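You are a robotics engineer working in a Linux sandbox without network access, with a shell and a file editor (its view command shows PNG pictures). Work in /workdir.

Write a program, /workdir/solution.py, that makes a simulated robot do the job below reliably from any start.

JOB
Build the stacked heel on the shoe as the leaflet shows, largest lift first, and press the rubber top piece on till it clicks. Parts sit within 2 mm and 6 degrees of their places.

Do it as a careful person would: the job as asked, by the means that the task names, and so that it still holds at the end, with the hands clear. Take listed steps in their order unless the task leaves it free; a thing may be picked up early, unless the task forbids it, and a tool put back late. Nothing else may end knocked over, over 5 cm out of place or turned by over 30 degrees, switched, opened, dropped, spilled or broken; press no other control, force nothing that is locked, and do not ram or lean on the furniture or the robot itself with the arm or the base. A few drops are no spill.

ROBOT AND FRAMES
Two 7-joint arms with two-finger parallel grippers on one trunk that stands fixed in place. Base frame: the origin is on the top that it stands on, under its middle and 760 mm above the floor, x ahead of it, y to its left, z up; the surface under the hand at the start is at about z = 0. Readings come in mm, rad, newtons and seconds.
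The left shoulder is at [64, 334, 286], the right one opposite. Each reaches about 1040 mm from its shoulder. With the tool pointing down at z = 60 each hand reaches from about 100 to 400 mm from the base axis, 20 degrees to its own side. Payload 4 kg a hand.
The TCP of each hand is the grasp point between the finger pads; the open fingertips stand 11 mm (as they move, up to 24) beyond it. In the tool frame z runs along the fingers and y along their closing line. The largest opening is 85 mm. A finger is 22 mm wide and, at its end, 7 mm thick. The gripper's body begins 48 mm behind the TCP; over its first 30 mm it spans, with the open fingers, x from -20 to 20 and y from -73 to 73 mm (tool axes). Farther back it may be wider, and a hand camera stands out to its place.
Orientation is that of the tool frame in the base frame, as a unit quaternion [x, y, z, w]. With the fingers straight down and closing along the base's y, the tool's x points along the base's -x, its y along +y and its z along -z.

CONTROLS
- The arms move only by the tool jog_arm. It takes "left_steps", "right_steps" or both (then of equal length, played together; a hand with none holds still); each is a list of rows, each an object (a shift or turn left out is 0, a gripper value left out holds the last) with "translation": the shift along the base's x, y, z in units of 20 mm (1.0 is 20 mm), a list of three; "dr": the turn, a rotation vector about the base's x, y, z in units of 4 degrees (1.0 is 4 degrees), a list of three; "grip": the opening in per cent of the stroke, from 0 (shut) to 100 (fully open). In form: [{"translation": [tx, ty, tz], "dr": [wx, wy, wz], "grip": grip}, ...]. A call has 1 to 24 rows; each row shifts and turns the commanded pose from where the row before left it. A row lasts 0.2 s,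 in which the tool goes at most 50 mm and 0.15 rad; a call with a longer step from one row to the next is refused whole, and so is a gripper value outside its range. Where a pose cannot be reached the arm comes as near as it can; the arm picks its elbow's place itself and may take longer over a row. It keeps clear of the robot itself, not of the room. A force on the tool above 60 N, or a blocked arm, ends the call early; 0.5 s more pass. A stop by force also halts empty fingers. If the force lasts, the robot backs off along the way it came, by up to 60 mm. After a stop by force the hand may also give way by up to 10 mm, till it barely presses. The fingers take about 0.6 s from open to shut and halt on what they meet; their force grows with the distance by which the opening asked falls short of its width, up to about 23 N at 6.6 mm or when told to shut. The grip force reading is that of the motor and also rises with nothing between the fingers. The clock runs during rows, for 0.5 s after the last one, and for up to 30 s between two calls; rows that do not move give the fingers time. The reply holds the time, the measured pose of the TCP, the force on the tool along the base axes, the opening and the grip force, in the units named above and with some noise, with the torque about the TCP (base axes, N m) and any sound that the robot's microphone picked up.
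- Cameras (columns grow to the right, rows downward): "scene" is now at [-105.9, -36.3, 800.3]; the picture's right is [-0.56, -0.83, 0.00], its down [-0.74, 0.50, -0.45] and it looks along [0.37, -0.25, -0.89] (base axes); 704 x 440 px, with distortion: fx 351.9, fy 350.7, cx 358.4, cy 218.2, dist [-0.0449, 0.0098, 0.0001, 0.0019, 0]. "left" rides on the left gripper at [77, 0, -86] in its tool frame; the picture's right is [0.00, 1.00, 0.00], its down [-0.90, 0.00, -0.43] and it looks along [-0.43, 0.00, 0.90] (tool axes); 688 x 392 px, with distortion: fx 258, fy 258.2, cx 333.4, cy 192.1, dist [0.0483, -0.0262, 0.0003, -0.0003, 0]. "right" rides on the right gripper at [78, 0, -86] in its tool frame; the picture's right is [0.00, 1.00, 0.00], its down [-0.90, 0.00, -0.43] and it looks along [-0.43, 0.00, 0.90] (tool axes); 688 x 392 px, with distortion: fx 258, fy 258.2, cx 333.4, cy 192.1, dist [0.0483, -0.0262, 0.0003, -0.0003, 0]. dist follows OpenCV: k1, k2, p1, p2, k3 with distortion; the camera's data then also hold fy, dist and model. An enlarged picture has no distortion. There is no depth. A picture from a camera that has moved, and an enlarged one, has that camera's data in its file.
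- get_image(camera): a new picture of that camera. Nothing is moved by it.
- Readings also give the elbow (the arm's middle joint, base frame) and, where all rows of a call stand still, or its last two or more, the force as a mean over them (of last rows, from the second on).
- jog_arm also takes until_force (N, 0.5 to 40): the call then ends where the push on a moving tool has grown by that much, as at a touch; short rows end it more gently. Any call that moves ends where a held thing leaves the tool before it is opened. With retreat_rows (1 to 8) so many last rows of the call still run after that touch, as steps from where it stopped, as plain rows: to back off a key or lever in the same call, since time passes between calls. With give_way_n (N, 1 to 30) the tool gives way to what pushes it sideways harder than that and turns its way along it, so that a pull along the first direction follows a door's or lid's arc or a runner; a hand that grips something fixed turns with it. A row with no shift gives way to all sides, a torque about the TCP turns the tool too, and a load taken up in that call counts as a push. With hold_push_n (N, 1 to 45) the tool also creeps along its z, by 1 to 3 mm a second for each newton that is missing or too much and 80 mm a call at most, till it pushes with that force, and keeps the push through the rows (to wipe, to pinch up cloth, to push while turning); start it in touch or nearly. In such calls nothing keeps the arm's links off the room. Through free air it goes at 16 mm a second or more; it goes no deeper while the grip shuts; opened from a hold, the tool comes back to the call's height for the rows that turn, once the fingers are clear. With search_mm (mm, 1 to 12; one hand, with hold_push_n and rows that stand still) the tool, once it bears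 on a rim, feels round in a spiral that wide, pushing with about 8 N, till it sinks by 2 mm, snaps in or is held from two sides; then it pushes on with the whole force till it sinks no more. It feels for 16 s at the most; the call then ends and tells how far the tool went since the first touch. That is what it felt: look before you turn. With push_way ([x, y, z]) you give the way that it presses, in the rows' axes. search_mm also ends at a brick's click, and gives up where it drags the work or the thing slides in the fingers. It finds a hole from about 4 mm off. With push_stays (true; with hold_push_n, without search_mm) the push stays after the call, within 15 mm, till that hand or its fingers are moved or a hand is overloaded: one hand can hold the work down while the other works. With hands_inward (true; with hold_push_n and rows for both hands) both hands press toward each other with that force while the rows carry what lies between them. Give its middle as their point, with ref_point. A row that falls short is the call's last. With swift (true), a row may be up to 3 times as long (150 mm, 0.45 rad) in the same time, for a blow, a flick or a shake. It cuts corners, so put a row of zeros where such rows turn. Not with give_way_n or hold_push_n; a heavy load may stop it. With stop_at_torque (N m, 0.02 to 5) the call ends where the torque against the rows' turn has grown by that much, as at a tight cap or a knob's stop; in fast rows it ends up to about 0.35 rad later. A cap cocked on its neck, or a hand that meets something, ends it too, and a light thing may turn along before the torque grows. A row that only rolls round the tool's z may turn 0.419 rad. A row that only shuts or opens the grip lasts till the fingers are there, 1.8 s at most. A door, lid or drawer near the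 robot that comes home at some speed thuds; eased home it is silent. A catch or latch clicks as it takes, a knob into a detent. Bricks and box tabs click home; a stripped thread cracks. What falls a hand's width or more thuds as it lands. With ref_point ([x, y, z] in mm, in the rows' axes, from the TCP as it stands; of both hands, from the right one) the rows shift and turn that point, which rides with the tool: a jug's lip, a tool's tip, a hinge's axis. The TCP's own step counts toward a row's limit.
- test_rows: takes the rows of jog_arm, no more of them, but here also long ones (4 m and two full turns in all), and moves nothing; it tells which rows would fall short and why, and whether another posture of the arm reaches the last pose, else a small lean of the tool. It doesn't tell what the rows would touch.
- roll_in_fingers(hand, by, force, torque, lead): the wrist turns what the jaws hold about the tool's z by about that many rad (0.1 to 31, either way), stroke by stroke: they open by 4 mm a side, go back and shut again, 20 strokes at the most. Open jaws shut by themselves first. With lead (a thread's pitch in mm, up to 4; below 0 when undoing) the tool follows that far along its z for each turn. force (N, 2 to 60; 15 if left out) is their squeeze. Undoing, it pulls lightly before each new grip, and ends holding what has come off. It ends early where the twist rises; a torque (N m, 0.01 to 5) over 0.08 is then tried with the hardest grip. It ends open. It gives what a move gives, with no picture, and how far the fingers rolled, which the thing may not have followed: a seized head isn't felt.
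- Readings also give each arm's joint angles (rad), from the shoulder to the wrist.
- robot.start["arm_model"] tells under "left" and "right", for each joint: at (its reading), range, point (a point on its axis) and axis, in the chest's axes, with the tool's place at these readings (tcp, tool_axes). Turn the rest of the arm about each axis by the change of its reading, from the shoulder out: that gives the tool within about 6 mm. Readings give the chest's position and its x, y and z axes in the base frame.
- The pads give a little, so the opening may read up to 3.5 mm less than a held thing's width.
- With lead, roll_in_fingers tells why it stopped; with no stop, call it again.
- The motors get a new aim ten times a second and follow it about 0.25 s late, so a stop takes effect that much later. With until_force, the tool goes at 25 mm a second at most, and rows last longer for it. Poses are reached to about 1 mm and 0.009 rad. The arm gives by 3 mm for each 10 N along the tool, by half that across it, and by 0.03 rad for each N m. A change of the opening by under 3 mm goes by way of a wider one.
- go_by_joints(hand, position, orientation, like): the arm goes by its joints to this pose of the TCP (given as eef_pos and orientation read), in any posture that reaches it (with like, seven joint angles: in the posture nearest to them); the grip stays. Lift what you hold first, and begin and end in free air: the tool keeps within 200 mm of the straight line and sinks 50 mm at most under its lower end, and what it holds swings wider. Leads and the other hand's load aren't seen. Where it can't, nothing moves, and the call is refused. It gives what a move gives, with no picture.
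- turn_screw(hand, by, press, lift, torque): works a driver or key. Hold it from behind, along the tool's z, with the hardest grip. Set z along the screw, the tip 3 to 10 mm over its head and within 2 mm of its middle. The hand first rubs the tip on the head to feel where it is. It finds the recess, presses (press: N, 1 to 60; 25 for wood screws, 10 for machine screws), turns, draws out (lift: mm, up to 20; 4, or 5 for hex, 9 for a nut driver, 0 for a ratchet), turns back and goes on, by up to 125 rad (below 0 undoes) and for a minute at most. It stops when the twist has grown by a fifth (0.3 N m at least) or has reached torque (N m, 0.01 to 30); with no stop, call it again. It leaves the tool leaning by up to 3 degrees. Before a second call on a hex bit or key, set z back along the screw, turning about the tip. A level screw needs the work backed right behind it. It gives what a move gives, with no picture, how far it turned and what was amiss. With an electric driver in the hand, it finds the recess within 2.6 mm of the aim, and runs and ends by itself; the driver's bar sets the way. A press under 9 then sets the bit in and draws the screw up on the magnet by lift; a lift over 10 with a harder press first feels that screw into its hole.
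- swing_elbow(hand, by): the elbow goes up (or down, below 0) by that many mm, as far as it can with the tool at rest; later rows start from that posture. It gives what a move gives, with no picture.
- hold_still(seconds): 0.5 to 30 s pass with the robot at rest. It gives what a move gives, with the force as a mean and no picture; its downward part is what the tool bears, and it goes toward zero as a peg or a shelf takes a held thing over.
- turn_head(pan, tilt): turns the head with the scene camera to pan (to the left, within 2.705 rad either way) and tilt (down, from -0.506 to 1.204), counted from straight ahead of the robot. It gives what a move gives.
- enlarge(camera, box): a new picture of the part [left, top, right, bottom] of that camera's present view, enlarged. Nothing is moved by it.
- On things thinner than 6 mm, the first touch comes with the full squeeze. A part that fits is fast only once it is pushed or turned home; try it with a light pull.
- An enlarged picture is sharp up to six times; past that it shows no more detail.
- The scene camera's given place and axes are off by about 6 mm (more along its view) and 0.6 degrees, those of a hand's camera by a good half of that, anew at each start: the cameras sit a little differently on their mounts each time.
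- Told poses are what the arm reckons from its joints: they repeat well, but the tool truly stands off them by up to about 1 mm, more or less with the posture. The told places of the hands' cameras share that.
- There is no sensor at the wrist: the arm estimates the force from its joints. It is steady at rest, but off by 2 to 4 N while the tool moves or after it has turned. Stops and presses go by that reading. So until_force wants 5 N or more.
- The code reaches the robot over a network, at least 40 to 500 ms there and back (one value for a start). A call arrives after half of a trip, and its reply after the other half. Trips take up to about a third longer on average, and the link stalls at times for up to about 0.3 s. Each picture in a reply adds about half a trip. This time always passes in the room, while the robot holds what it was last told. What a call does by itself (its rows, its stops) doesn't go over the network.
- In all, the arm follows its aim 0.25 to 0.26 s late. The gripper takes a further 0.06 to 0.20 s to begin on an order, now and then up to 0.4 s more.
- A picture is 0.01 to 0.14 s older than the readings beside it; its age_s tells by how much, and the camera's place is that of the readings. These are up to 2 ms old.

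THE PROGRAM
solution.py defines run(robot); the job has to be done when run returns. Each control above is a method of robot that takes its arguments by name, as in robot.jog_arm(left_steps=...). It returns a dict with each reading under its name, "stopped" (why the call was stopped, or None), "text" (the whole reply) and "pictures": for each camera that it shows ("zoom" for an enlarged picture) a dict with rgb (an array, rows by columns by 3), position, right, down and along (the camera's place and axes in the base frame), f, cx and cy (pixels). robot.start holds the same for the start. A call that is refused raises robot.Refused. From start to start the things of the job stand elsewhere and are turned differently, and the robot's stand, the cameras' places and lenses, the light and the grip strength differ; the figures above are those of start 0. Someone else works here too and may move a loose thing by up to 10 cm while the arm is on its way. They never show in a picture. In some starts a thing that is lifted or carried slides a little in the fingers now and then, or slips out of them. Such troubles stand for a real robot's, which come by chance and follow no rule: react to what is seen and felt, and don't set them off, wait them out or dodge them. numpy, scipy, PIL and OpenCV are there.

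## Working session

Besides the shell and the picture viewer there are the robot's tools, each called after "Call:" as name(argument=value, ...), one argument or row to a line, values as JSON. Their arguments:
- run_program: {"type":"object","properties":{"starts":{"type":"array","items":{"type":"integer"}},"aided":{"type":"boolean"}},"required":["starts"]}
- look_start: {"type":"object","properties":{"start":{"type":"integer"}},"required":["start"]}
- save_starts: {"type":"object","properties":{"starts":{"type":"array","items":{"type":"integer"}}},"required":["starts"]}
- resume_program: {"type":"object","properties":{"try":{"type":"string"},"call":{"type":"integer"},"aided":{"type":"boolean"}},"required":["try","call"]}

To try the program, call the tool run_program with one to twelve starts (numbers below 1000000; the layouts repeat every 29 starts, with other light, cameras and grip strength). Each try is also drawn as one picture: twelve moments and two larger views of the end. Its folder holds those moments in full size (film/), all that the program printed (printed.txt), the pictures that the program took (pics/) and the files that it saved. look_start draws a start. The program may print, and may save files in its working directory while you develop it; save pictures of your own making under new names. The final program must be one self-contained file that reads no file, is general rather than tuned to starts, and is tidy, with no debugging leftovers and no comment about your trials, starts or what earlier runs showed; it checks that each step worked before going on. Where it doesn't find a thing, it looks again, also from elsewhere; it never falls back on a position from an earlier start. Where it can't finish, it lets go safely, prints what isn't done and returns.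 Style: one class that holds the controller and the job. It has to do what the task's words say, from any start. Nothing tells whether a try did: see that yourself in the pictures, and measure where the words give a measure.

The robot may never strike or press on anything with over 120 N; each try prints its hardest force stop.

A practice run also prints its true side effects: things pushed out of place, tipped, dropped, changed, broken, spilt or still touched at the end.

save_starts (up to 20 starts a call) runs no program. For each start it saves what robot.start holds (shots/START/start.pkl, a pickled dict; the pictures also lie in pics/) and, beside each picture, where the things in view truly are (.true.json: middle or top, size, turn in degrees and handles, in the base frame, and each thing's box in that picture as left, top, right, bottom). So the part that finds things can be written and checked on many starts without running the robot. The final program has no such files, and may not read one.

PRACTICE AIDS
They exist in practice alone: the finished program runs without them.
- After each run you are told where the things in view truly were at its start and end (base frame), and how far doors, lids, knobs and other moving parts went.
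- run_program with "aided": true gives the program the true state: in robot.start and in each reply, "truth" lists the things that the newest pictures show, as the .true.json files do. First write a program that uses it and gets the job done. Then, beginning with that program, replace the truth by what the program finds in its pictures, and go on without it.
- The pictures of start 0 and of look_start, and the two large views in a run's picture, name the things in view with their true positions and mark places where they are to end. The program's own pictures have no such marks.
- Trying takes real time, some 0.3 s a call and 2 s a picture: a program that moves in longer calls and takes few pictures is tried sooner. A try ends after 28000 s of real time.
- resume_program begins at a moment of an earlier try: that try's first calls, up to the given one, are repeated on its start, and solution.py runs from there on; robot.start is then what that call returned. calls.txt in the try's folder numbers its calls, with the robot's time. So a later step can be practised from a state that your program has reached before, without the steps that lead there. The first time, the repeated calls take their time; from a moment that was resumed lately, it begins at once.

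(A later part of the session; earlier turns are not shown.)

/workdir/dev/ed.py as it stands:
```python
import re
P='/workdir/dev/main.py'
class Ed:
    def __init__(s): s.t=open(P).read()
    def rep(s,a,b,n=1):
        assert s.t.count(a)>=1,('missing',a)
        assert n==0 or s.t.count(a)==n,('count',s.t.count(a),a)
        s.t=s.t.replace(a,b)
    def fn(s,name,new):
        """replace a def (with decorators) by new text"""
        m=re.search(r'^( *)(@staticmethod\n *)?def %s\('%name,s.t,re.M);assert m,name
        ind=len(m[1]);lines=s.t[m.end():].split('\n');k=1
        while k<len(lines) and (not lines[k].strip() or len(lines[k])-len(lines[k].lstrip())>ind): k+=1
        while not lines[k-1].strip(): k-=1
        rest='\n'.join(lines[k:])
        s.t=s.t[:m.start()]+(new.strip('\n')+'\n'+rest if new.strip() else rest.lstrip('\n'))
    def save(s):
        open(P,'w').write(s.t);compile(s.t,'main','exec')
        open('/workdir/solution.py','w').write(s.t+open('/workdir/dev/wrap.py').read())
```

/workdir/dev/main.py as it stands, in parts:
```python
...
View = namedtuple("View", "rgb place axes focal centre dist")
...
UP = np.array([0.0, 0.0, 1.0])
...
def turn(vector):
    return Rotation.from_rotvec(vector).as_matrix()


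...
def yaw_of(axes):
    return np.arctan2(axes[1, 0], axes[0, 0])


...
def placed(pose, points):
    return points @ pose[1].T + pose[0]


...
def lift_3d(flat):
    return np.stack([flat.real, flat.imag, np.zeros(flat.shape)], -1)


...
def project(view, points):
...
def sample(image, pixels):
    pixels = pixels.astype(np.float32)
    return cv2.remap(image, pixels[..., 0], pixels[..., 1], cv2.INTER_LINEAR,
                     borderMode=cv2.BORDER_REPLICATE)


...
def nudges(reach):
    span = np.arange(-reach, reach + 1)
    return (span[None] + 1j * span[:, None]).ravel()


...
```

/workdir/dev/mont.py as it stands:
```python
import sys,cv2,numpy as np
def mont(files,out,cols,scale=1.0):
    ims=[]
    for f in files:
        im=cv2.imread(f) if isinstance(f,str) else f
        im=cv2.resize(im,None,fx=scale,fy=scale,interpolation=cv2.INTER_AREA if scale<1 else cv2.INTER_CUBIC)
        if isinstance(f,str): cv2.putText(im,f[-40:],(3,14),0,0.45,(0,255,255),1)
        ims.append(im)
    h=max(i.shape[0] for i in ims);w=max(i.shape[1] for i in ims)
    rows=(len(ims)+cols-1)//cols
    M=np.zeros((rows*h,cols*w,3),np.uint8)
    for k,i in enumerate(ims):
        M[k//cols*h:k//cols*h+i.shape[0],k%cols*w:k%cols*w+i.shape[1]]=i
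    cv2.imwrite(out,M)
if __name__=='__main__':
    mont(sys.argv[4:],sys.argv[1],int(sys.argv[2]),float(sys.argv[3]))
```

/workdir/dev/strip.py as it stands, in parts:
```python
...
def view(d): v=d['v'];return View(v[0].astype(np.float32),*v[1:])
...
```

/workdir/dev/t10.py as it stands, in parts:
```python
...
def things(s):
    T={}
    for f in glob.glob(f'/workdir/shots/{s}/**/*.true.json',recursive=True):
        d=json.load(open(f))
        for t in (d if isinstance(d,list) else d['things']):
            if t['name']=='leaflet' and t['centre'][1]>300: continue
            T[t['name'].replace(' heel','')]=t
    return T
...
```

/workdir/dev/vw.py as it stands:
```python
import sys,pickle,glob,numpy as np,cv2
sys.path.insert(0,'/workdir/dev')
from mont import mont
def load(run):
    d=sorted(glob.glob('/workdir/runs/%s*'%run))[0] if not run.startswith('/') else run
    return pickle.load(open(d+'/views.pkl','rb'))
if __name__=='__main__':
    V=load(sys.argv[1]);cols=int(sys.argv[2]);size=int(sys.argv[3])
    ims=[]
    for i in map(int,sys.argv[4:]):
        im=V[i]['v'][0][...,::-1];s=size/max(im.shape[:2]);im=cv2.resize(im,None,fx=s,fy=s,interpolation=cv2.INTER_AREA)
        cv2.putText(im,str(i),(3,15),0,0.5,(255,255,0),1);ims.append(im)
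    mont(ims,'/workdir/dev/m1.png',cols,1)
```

View /workdir/runs/012_start1/film.png

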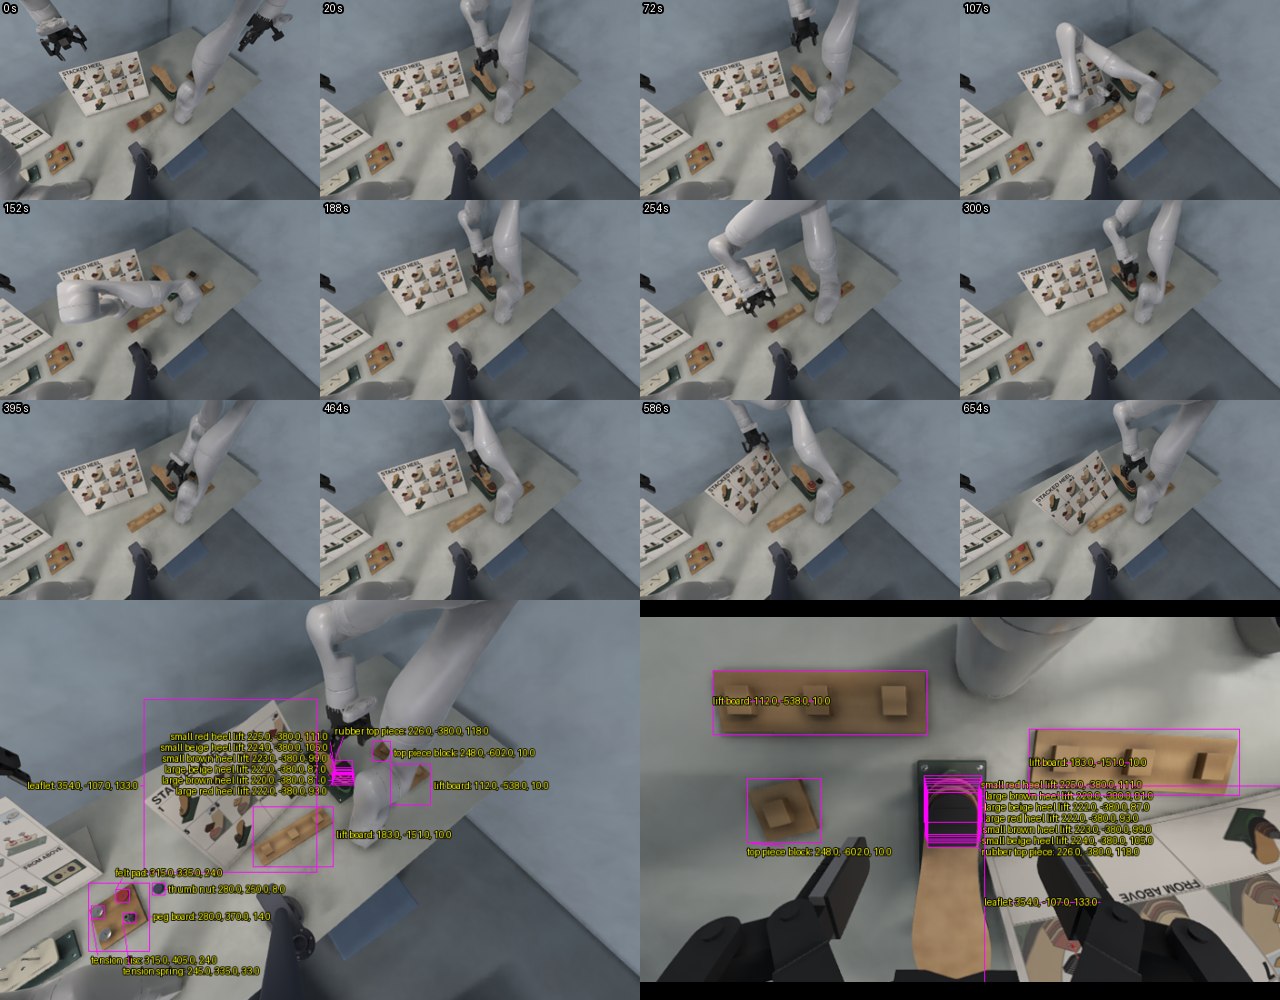

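```bash
cd /workdir && dev/lg 012_start1 "^INJECT rubber" 32 230; cd dev; python vw.py 012_start1 4 400 96 97 98 99 100 101 102 103
```

```text
INJECT rubber top piece at row 6
  #341 jog_arm  t=549.1 p=[279.7, -477.1, 109.6] F=[0.5, 0.5, -0.5] w=49.6/0.1
      TRUE rubber top piece ([267.0, -497.0, 4.0], -82.0, 0)
  #342 jog_arm  t=550.0 p=[279.1, -478.0, 109.3] F=[-0.3, 0.2, -0.1] w=53.5/0.0
  #343 jog_arm  t=551.2 p=[279.7, -477.6, 166.2] F=[-0.5, -0.8, -0.3] w=53.5/0.0
  #344 jog_arm  t=552.4 p=[279.5, -477.6, 165.9] F=[-0.5, -0.7, 0.4] w=85.3/0.0
  #345 jog_arm  t=553.4 p=[279.5, -477.2, 215.7] F=[-0.7, -1.3, 0.1] w=85.3/0.1
  #346 jog_arm  t=554.1 p=[279.5, -477.2, 215.2] F=[-0.3, -1.1, -0.3] w=85.3/0.1
  #347 go_by_joints  t=556.0 p=[309.4, -400.0, 330.3] F=[-1.0, -1.7, -1.0] w=85.3/0.1
  #348 hold_still  t=557.1 p=[309.4, -400.4, 330.1] F=[-1.1, -1.3, -0.4] w=85.3/0.0
  #349 get_image  view100
  #351 go_by_joints  t=585.5 p=[527.5, -225.6, 231.8] F=[-7.3, -6.6, 32.4] w=85.7/0.5
  #352 hold_still  t=586.6 p=[527.6, -225.5, 231.8] F=[-6.9, -5.8, 32.3] w=85.7/0.5
inspect raised Retry('the hand fell short (None)')
search raised Retry('the hand fell short (None)')
  #353 jog_arm  t=587.4 p=[527.8, -225.4, 231.8] F=[-7.3, -6.5, 32.4] w=85.7/1.1
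  #354 go_by_joints  t=589.9 p=[269.7, -230.4, 329.6] F=[0.5, -1.2, -0.6] w=85.3/0.1
  #355 hold_still  t=591.0 p=[270.1, -230.3, 329.5] F=[0.3, -0.9, -0.6] w=85.3/0.0
  #356 get_image  view102
  #358 go_by_joints  t=615.4 p=[294.9, -540.0, 215.1] F=[0.5, -0.3, 1.6] w=85.3/0.0
  #359 hold_still  t=616.5 p=[294.9, -540.0, 215.1] F=[0.1, -0.4, 1.6] w=85.3/0.0
  #362 jog_arm  t=617.8 p=[295.2, -449.5, 215.0] F=[-0.7, -1.8, 1.9] w=85.3/0.0
fit_part((view104, view105), rubber top piece, <[263.9, -496.8, 5.0] [0.0, 0.0, 6.0]>, (8, 8, 12, 15, 15, 8), 3) -> (<[264.4, -496.8, 4.4] [-0.6, 0.3, 8.0]>, 1.00)
fit_part((view104, view105), rubber top piece, <[264.0, -496.9, 5.0] [0.0, 0.0, 12.0]>, (8, 8, 12, 15, 15, 8), 3) -> (<[264.4, -496.8, 4.4] [-0.5, 0.4, 8.0]>, 1.00)
fit_part((view104, view105), rubber top piece, <[264.0, -496.8, 4.7] [-9.0, -12.1, 6.9]>, (8, 8, 12, 15, 15, 8), 3) -> (<[264.4, -496.8, 4.4] [-0.5, 0.3, 8.0]>, 1.00)
fit_part((view104, view105), rubber top piece, <[265.5, -496.7, 5.3] [-6.2, 13.7, 5.3]>, (8, 8, 12, 15, 15, 8), 3) -> (<[264.4, -496.8, 4.4] [-0.6, 0.3, 8.0]>, 1.00)
pose_from_two((view104, view105), rubber top piece, [265.12, -495.13, 5.0]) -> (<[264.4, -496.8, 4.4] [-0.6, 0.3, 8.0]>, 1.00)
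inspect(rubber top piece, [265.12, -495.13, 5.0]) -> None
search(rubber top piece) -> None
  #364 go_by_joints  t=621.9 p=[274.8, -495.5, 214.2] F=[-0.9, 0.6, 0.2] w=85.3/0.1
  #365 hold_still  t=623.0 p=[274.8, -495.2, 214.2] F=[-0.9, 0.3, 0.2] w=85.3/0.1
approach(rubber top piece) -> ((0, 15)[10.4, 0.0, 18.92], None)
```

View /workdir/dev/m1.png

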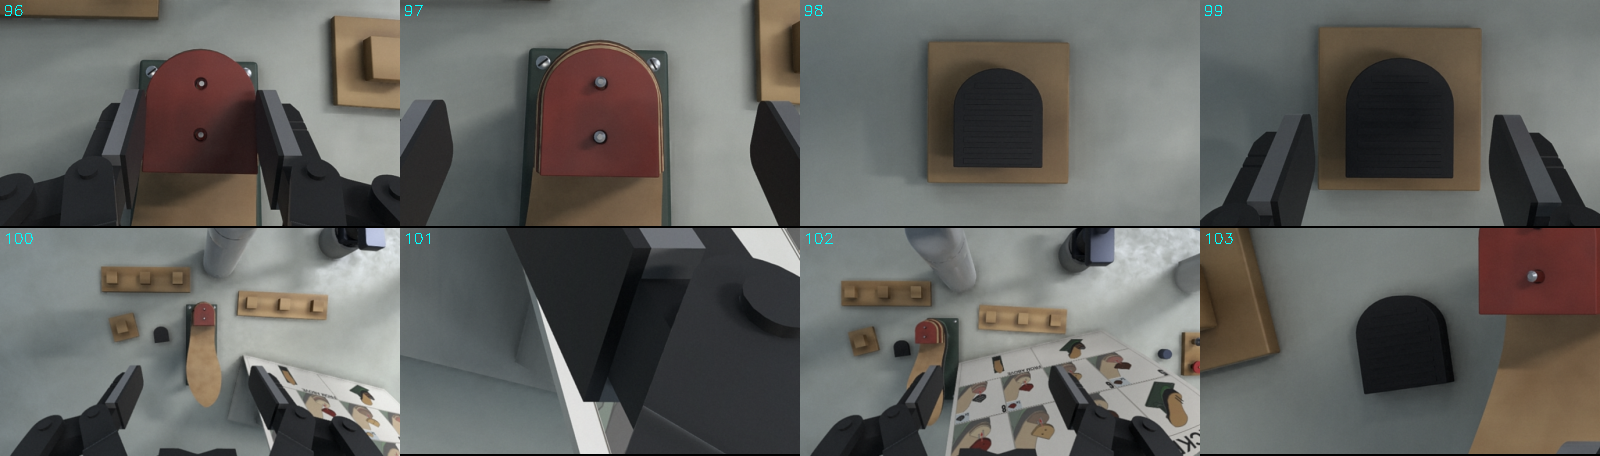

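```bash
cd /workdir/dev && cat t9.py | head -30; cat > t11.py <<'EOF'
import sys,pickle,json,glob;sys.path.insert(0,'/workdir/dev')
from main import *
from t10 import things
from mont import mont
def scene(s):
    p=pickle.load(open(f'/workdir/shots/{s}/start.pkl','rb'))['pictures']['scene']
    axes=np.array([p[k] for k in('right','down','along')]).T
    return View(np.asarray(p['rgb'],np.float32),np.array(p['position'],float),axes,np.array([p['f'],p['fy']]),np.array([p['cx'],p['cy']]),p['dist'])
if __name__=='__main__':
  ims=[]
  for s in (0,2,14,22,25,27):
    v=scene(s);t=things(s)['leaflet'];print(t)
    pose=np.array([*t['centre'][:2],0.]),turn(np.radians(t['yaw']+90)*UP)
    c=project(v,placed(pose,np.array([[-96.5,-210,0],[-96.5,210,0],[96.5,210,265],[96.5,-210,265],[96.5,-210,0]])))
    im=cv2.resize(v.rgb.astype(np.uint8)[...,::-1],None,fx=1.5,fy=1.5)
    for q in c: cv2.circle(im,tuple(int(x) for x in q*1.5),3,(0,0,255),1)
    m=(c.mean(0)*1.5).astype(int);x0,y0=max(m[0]-240,0),max(m[1]-190,0)
    ims.append(im[y0:y0+380,x0:x0+480])
  mont(ims,'/workdir/dev/m1.png',3,1)
EOF
python t11.py
```

```text
import sys,time,json;sys.path.insert(0,'/workdir/dev')
from bench import *
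class R: pass
def builder(s):
    r=R();r.start=pickle.load(open(f'/workdir/shots/{s}/start.pkl','rb'));return HeelBuilder(r)
if __name__=='__main__':
  for run in sorted(glob.glob('/workdir/runs/'+sys.argv[1])):
    V=load(run);s=int(run.split('start')[1])%29
    for i,d in enumerate(V):
        if i>1 and d['v'][3][0]<300: break
    v=view(d);white=V[-1]['white'];t=time.process_time()
    sp=find_spots(v,26,white);out=[];false=[]
    for spot,c in sp:
        sc=max([best_match(v,p,spot,[26],attitudes([0]),9)[0] for p in PARTS if p.colour==c]+[0])
        tp=[p for p in PARTS if true_pose(d,p)[0] and np.linalg.norm(placed(true_pose(d,p)[0],middle_of(p))-spot)<12]
        (out if tp else false).append(round(float(sc),2))
    print(run[14:],out,sorted(false)[-4:],round(time.process_time()-t,1))
{'name': 'leaflet', 'centre': [423.0, -57.0, 133.0], 'size': [420.0, 193.0, 265.0], 'yaw': -98.0, 'tilt': 0, 'foot_top_z': [0.0, 265.0], 'box': [10, 3, 678, 291]}
{'name': 'leaflet', 'centre': [461.0, -130.0, 133.0], 'size': [420.0, 193.0, 265.0], 'yaw': -81.0, 'tilt': 0, 'foot_top_z': [0.0, 265.0], 'box': [36, 33, 499, 267]}
{'name': 'leaflet', 'centre': [495.0, -210.0, 133.0], 'size': [420.0, 193.0, 265.0], 'yaw': -99.0, 'tilt': 0, 'foot_top_z': [0.0, 265.0], 'box': [-60, 57, 344, 269]}
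{'name': 'leaflet', 'centre': [553.0, -254.0, 133.0], 'size': [420.0, 193.0, 265.0], 'yaw': -81.0, 'tilt': 0, 'foot_top_z': [0.0, 265.0], 'box': [-56, 34, 333, 305]}
{'name': 'leaflet', 'centre': [518.0, -270.0, 133.0], 'size': [420.0, 193.0, 265.0], 'yaw': -104.0, 'tilt': 0, 'foot_top_z': [0.0, 265.0], 'box': [-57, 67, 339, 295]}
{'name': 'leaflet', 'centre': [403.0, -7.0, 133.0], 'size': [420.0, 193.0, 265.0], 'yaw': -88.0, 'tilt': 0, 'foot_top_z': [0.0, 265.0], 'box': [175, 11, 651, 176]}
```

View /workdir/dev/m1.png

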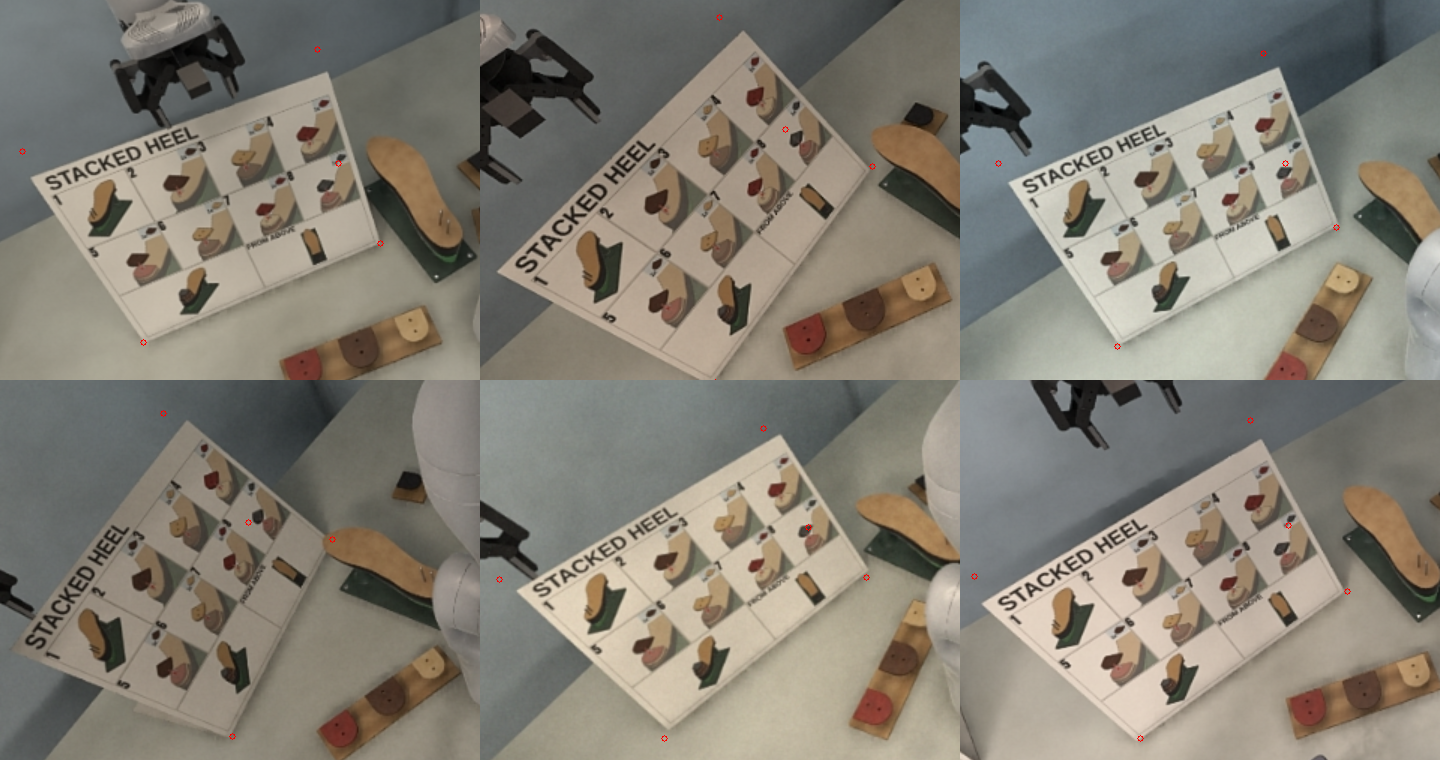

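```bash
cd /workdir/dev && cat > t12.py <<'EOF'
from t11 import *
S=[]
for s in range(32):
    v=scene(s);t=things(s)['leaflet'];g=cv2.GaussianBlur(np.log(v.rgb[...,0]+5),(0,0),1.2)
    S.append((v,(np.array([*t['centre'][:2],0.]),turn(np.radians(t['yaw']+90)*UP)),g))
def sc(x0,z0,x1,z1,h=210):
    c=np.array([[x0,-h,z0],[x0,h,z0],[x1,h,z1],[x1,-h,z1],[x0,-h,z0]],float)
    p=np.concatenate([np.linspace(a,b,22)[1:-1] for a,b in zip(c,c[1:])]);m=c[:4].mean(0)
    tot=0
    for v,pose,g in S:
        q=project(v,placed(pose,np.array([m+(p-m)*.975,m+(p-m)*1.025])));i,o=sample(g,q);tot+=np.clip(i-o,-.2,.2).mean()
    return tot/len(S)
from scipy.optimize import minimize
for x in ([-92,4,96,225],[-92,4,60,200],[-92,4,120,250]):
    r=minimize(lambda x:-sc(*x),x,method='Powell');print(r.x,r.fun)
EOF
python t12.py
```

```text
[-107.52064024   24.6335445    99.25307377  225.0066016 ] -0.07510027
[-97.69074756   8.19381114  21.61992996 231.50883404] -0.07671074
[-98.03735038   9.26605161  41.20611186 275.95368328] -0.103889555
```

```bash
cd /workdir/dev && sed -i 's/^for x in .*/for x in ([-96,3,38,265],[-96,3,45,260]):/; s/\*\.975/*.988/; s/\*1\.025/*1.012/' t12.py && sed -i "s/method='Powell'/method='Nelder-Mead'/" t12.py && python t12.py
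```

```text
[-95.73299699   3.04156472  37.58490861 278.53899219] -0.07098182290792465
[-95.68608751   2.83408512  37.15441461 278.89926633] -0.07095243036746979
```

```bash
cd /workdir/dev && cat > e.py <<'EOF'
from ed import Ed
e=Ed()
e.rep('''def find_pins(view''','''def find_leaflet(view, near):
    """The pose of the leaflet's sheet, a bright rectangle that leans back, or None."""
    corners = np.array([0, SHEET[0], SHEET[0] + 1j * SHEET[1], 1j * SHEET[1], 0]) - 0.5j * SHEET[1]
    rim = np.linspace(corners[:-1], corners[1:], 14)[1:-1]
    inward = 1j * np.diff(corners) / np.abs(np.diff(corners))
    light = cv2.GaussianBlur(np.log(view.rgb[..., 0] + 5), (0, 0), 1.2)
    sheet = near * [1, 1, 0], None
    for step, reach in ((14, 36), (4, 6)):
        places, best = sheet[0] + step * lift_3d(nudges(reach)), 0
        for heading in np.radians(np.arange(-60, 61, 2.5)):
            axes = turn(heading * UP) @ turn([0, -np.radians(SHEET_SLOPE), 0])
            inside, outside = (
                sample(light, project(view, places[:, None] + lift_3d((rim + by * inward).ravel()) @ axes.T))
                for by in (step + 1, -step - 1))
            scores = np.clip(inside - outside, -0.15, 0.15).mean(1)
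            if scores.max() > best:
                best, sheet = scores.max(), (places[scores.argmax()], axes)
    print(round(best,3),end=' ')
    return sheet if best > 0.06 else None


def find_pins(view''')
e.rep('''LYING =''','''SHEET = (308.0, 420.0)  # the leaflet's height along its slope, and its width
SHEET_SLOPE = 64.0
LYING =''')
e.save()
EOF
python e.py; cat > t13.py <<'EOF'
from t11 import *
import time
H=json.load(open('heels.json'))
for s in range(32):
    v=scene(s);t=things(s)['leaflet'];t0=time.time()
    ax=turn(np.radians(t['yaw']+90)*UP);tp=np.array([*t['centre'][:2],0.])-97*ax[:,0]
    p=find_leaflet(v,np.array([*H[str(s%29)],120.]))
    print(s,None if p is None else (np.round(p[0]-tp),round(np.degrees(yaw_of(p[1]))-t['yaw']-90,1)),round(time.time()-t0,1))
EOF
python t13.py
```

```text
0.15 0 (array([ 2., -2.,  0.]), np.float64(0.5)) 2.8
0.135 1 (array([23.,  3.,  0.]), np.float64(-0.5)) 2.8
0.148 2 (array([ 4., 11.,  0.]), np.float64(-1.5)) 2.8
0.146 3 (array([  2., -18.,   0.]), np.float64(0.0)) 3.2
0.107 4 (array([-17.,  -7.,   0.]), np.float64(-1.0)) 3.2
0.127 5 (array([  7., -11.,   0.]), np.float64(1.0)) 2.5
0.147 6 (array([14., -5.,  0.]), np.float64(0.0)) 2.3
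0.138 7 (array([17.,  8.,  0.]), np.float64(0.0)) 3.5
0.146 8 (array([ 3., -2.,  0.]), np.float64(1.0)) 3.1
0.15 9 (array([ 8., -9.,  0.]), np.float64(0.5)) 3.4
0.143 10 (array([ 0., -1.,  0.]), np.float64(-1.0)) 3.5
0.141 11 (array([1., 4., 0.]), np.float64(0.5)) 3.4
0.129 12 (array([18., -7.,  0.]), np.float64(-0.5)) 3.3
0.146 13 (array([-7., -1.,  0.]), np.float64(-1.0)) 2.9
0.146 14 (array([ 6., -1.,  0.]), np.float64(-1.0)) 3.5
0.146 15 (array([-0., -3.,  0.]), np.float64(-1.0)) 3.7
0.146 16 (array([ 7., -4.,  0.]), np.float64(-0.5)) 2.9
0.148 17 (array([8., 8., 0.]), np.float64(0.0)) 2.7
0.142 18 (array([-1., -2.,  0.]), np.float64(-1.0)) 2.7
0.145 19 (array([-2., -1.,  0.]), np.float64(0.0)) 2.5
0.115 20 (array([3., 7., 0.]), np.float64(0.5)) 3.0
0.137 21 (array([14.,  1.,  0.]), np.float64(0.5)) 2.9
0.139 22 (array([4., 7., 0.]), np.float64(-1.5)) 2.9
0.145 23 (array([ 5., -5.,  0.]), np.float64(1.0)) 3.0
0.147 24 (array([4., 1., 0.]), np.float64(0.0)) 3.0
0.15 25 (array([  7., -17.,   0.]), np.float64(1.5)) 3.0
0.145 26 (array([ 1., -1.,  0.]), np.float64(0.0)) 2.5
0.149 27 (array([5., 6., 0.]), np.float64(0.5)) 2.5
0.15 28 (array([ 3., -8.,  0.]), np.float64(1.0)) 2.7
0.147 29 (array([16.,  2.,  0.]), np.float64(0.5)) 3.2
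0.141 30 (array([19.,  1.,  0.]), np.float64(-0.5)) 3.8
0.145 31 (array([22., -7.,  0.]), np.float64(-1.5)) 3.3
```

```bash
cd /workdir/dev && python - <<'EOF'
from vw import *
ims=[]
for r,ix in (('012_start2',(-3,-1)),('012_start10',(-3,-1)),('012_start0',(-2,-3,-4)),('012_start8',(-1,))):
    V=load(r)
    for i in ix:
        im=V[i]['v'][0][...,::-1];s=420/max(im.shape[:2]);ims.append(cv2.resize(im,None,fx=s,fy=s,interpolation=cv2.INTER_AREA))
mont(ims,'m1.png',4,1)
EOF
for s in 2 10 8; do grep -E "^pose_from_two" ../runs/012_start$s/log.txt | tail -1; grep TRUE ../runs/012_start$s/log.txt | tail -1; done;  grep -E "^pose_from_two" ../runs/012_start*/log.txt | sed -e 's/.*start//; s/\/log.*), \([a-z]\)/ \1/' | cut -c1-150
```

```text
pose_from_two((view15, view16), large brown lift, [193.65, -307.71, 25.0]) -> (<[193.1, -300.0, 10.5] [2.4, -2.5, 20.7]>, 0.97)
      TRUE large brown heel lift ([189.0, -301.0, 7.0], 111.0, 171)
pose_from_two((view31, view32), large beige lift, [165.24, -261.62, 5.0]) -> (<[170.3, -269.1, 16.0] [15.5, -19.0, -12.6]>, 0.63)
      TRUE large beige heel lift ([226.0, -434.0, 9.0], -133.0, 10)
pose_from_two((view87, view88), large beige lift, [220.61, -176.72, 5.0]) -> (<[226.6, -181.8, 9.4] [-3.1, 21.6, 12.9]>, 0.63)
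      TRUE large beige heel lift ([67.0, -406.0, 3.0], 117.0, 0)
0 large brown lift, [230.61, -214.47, 5.0]) -> (<[233.9, -211.5, 4.6] [0.9, -0.9, 54.7]>, 0.98)
0 large beige lift, [257.35, -348.6, 105.0]) -> (<[260.8, -348.0, 92.3] [0.8, -6.2, 3.2]>, 0.98)
0 large red lift, [166.04, -28.64, 25.0]) -> (<[169.8, -30.5, 26.2] [-1.9, -0.1, -12.0]>, 0.98)
0 small brown lift, [274.58, -327.84, 105.0]) -> (<[274.5, -325.9, 92.4] [1.1, -19.5, -8.5]>, 0.93)
0 small brown lift, [223.66, -331.55, 105.0]) -> (<[222.9, -327.3, 100.0] [-14.6, -3.6, -0.1]>, 0.81)
0 small brown lift, [271.11, -321.79, 105.0]) -> (<[274.8, -325.9, 91.5] [0.9, -19.6, -8.5]>, 0.91)
0 small beige lift, [273.56, -330.9, 105.0]) -> (<[272.8, -327.8, 91.1] [2.9, -19.9, -8.8]>, 0.93)
0 small red lift, [272.46, -327.04, 85.0]) -> (<[271.4, -328.5, 90.0] [-0.9, -19.3, -3.6]>, 0.94)
0 rubber top piece, [547.77, -472.94, 45.0]) -> (<[517.2, -442.2, 30.7] [-28.7, -47.8, 77.3]>, 0.04)
1 large brown lift, [283.97, -294.61, 5.0]) -> (<[289.1, -292.6, 5.0] [-2.9, -0.3, 9.9]>, 0.97)
1 large brown lift, [283.94, -294.18, 5.0]) -> (<[288.6, -293.3, 4.4] [0.5, -0.2, 10.1]>, 0.96)
1 large beige lift, [249.91, -403.55, 85.0]) -> (<[255.3, -403.6, 91.2] [1.8, -3.9, -6.5]>, 0.98)
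1 large red lift, [190.51, -82.2, 45.0]) -> (<[191.6, -73.9, 27.0] [-2.5, 0.6, -4.0]>, 0.98)
1 small brown lift, [255.87, -483.52, 5.0]) -> (<[257.1, -483.1, 4.9] [-0.0, -0.2, 26.4]>, 1.00)
1 small beige lift, [272.86, -382.67, 105.0]) -> (<[272.4, -382.1, 91.8] [-1.6, -19.8, 1.2]>, 0.96)
1 small red lift, [271.45, -374.76, 85.0]) -> (<[270.1, -374.0, 91.2] [-5.2, -17.5, 8.8]>, 0.96)
1 rubber top piece, [265.12, -495.13, 5.0]) -> (<[264.4, -496.8, 4.4] [-0.6, 0.3, 8.0]>, 1.00)
10 large brown lift, [253.29, -308.04, 5.0]) -> (<[257.1, -305.2, 5.2] [-2.7, -1.0, 10.3]>, 0.97)
10 large beige lift, [165.24, -261.62, 5.0]) -> (<[170.3, -269.1, 16.0] [15.5, -19.0, -12.6]>, 0.63)
11 large brown lift, [237.6, -221.25, 5.0]) -> (<[241.7, -221.2, 4.8] [-0.5, -0.4, -16.6]>, 0.98)
11 large brown lift, [220.38, -107.12, 25.0]) -> (<[225.3, -106.5, 19.8] [-14.1, -0.3, -2.8]>, 0.82)
11 large beige lift, [190.31, -356.68, 85.0]) -> (<[196.2, -357.9, 88.1] [0.7, 0.4, 2.1]>, 0.96)
11 large red lift, [234.35, 14.68, 25.0]) -> (<[237.0, 13.7, 25.6] [-2.5, -1.1, -4.1]>, 0.94)
11 small brown lift, [222.37, -327.8, 85.0]) -> (<[224.7, -326.4, 92.6] [-0.4, -19.7, -4.3]>, 0.99)
11 small beige lift, [223.22, -339.69, 85.0]) -> (<[223.3, -337.8, 91.4] [-0.8, -19.5, -0.3]>, 0.90)
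11 small red lift, [217.94, -322.35, 125.0]) -> (<[215.3, -328.4, 102.9] [-0.6, 20.9, -0.1]>, 0.94)
11 rubber top piece, [254.73, -431.04, 5.0]) -> (<[253.2, -431.2, 3.9] [-0.7, 0.1, -9.6]>, 1.00)
2 large brown lift, [193.65, -307.71, 25.0]) -> (<[193.1, -300.0, 10.5] [2.4, -2.5, 20.7]>, 0.97)
8 large brown lift, [248.04, -230.8, 5.0]) -> (<[243.6, -231.4, 14.7] [-18.7, -7.7, 174.5]>, 0.99)
8 large beige lift, [220.69, -176.11, 5.0]) -> (<[225.2, -184.1, 17.6] [9.8, -17.0, 12.1]>, 0.60)
8 large beige lift, [397.74, -141.25, 25.0]) -> (None, 0.00)
8 large beige lift, [265.28, -285.01, 85.0]) -> (<[273.6, -316.0, 88.7] [56.4, -4.4, 177.5]>, 0.45)
8 large beige lift, [231.47, -362.5, 85.0]) -> (<[224.1, -335.4, 92.1] [31.1, -4.6, -0.6]>, 0.68)
8 large beige lift, [220.82, -176.19, 5.0]) -> (<[225.5, -183.5, 15.9] [13.4, -18.7, 10.8]>, 0.63)
8 large beige lift, [448.19, -191.88, 85.0]) -> (<[480.6, -174.9, 73.9] [12.9, -31.8, -23.6]>, 0.53)
8 large beige lift, [482.15, -276.8, 125.0]) -> (<[495.3, -271.5, 127.2] [-40.4, -24.1, 74.5]>, 0.49)
8 large beige lift, [222.58, -307.41, 125.0]) -> (<[224.0, -330.3, 87.8] [6.7, -2.4, -0.2]>, 0.75)
8 large beige lift, [220.61, -176.72, 5.0]) -> (<[226.6, -181.8, 9.4] [-3.1, 21.6, 12.9]>, 0.63)
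```

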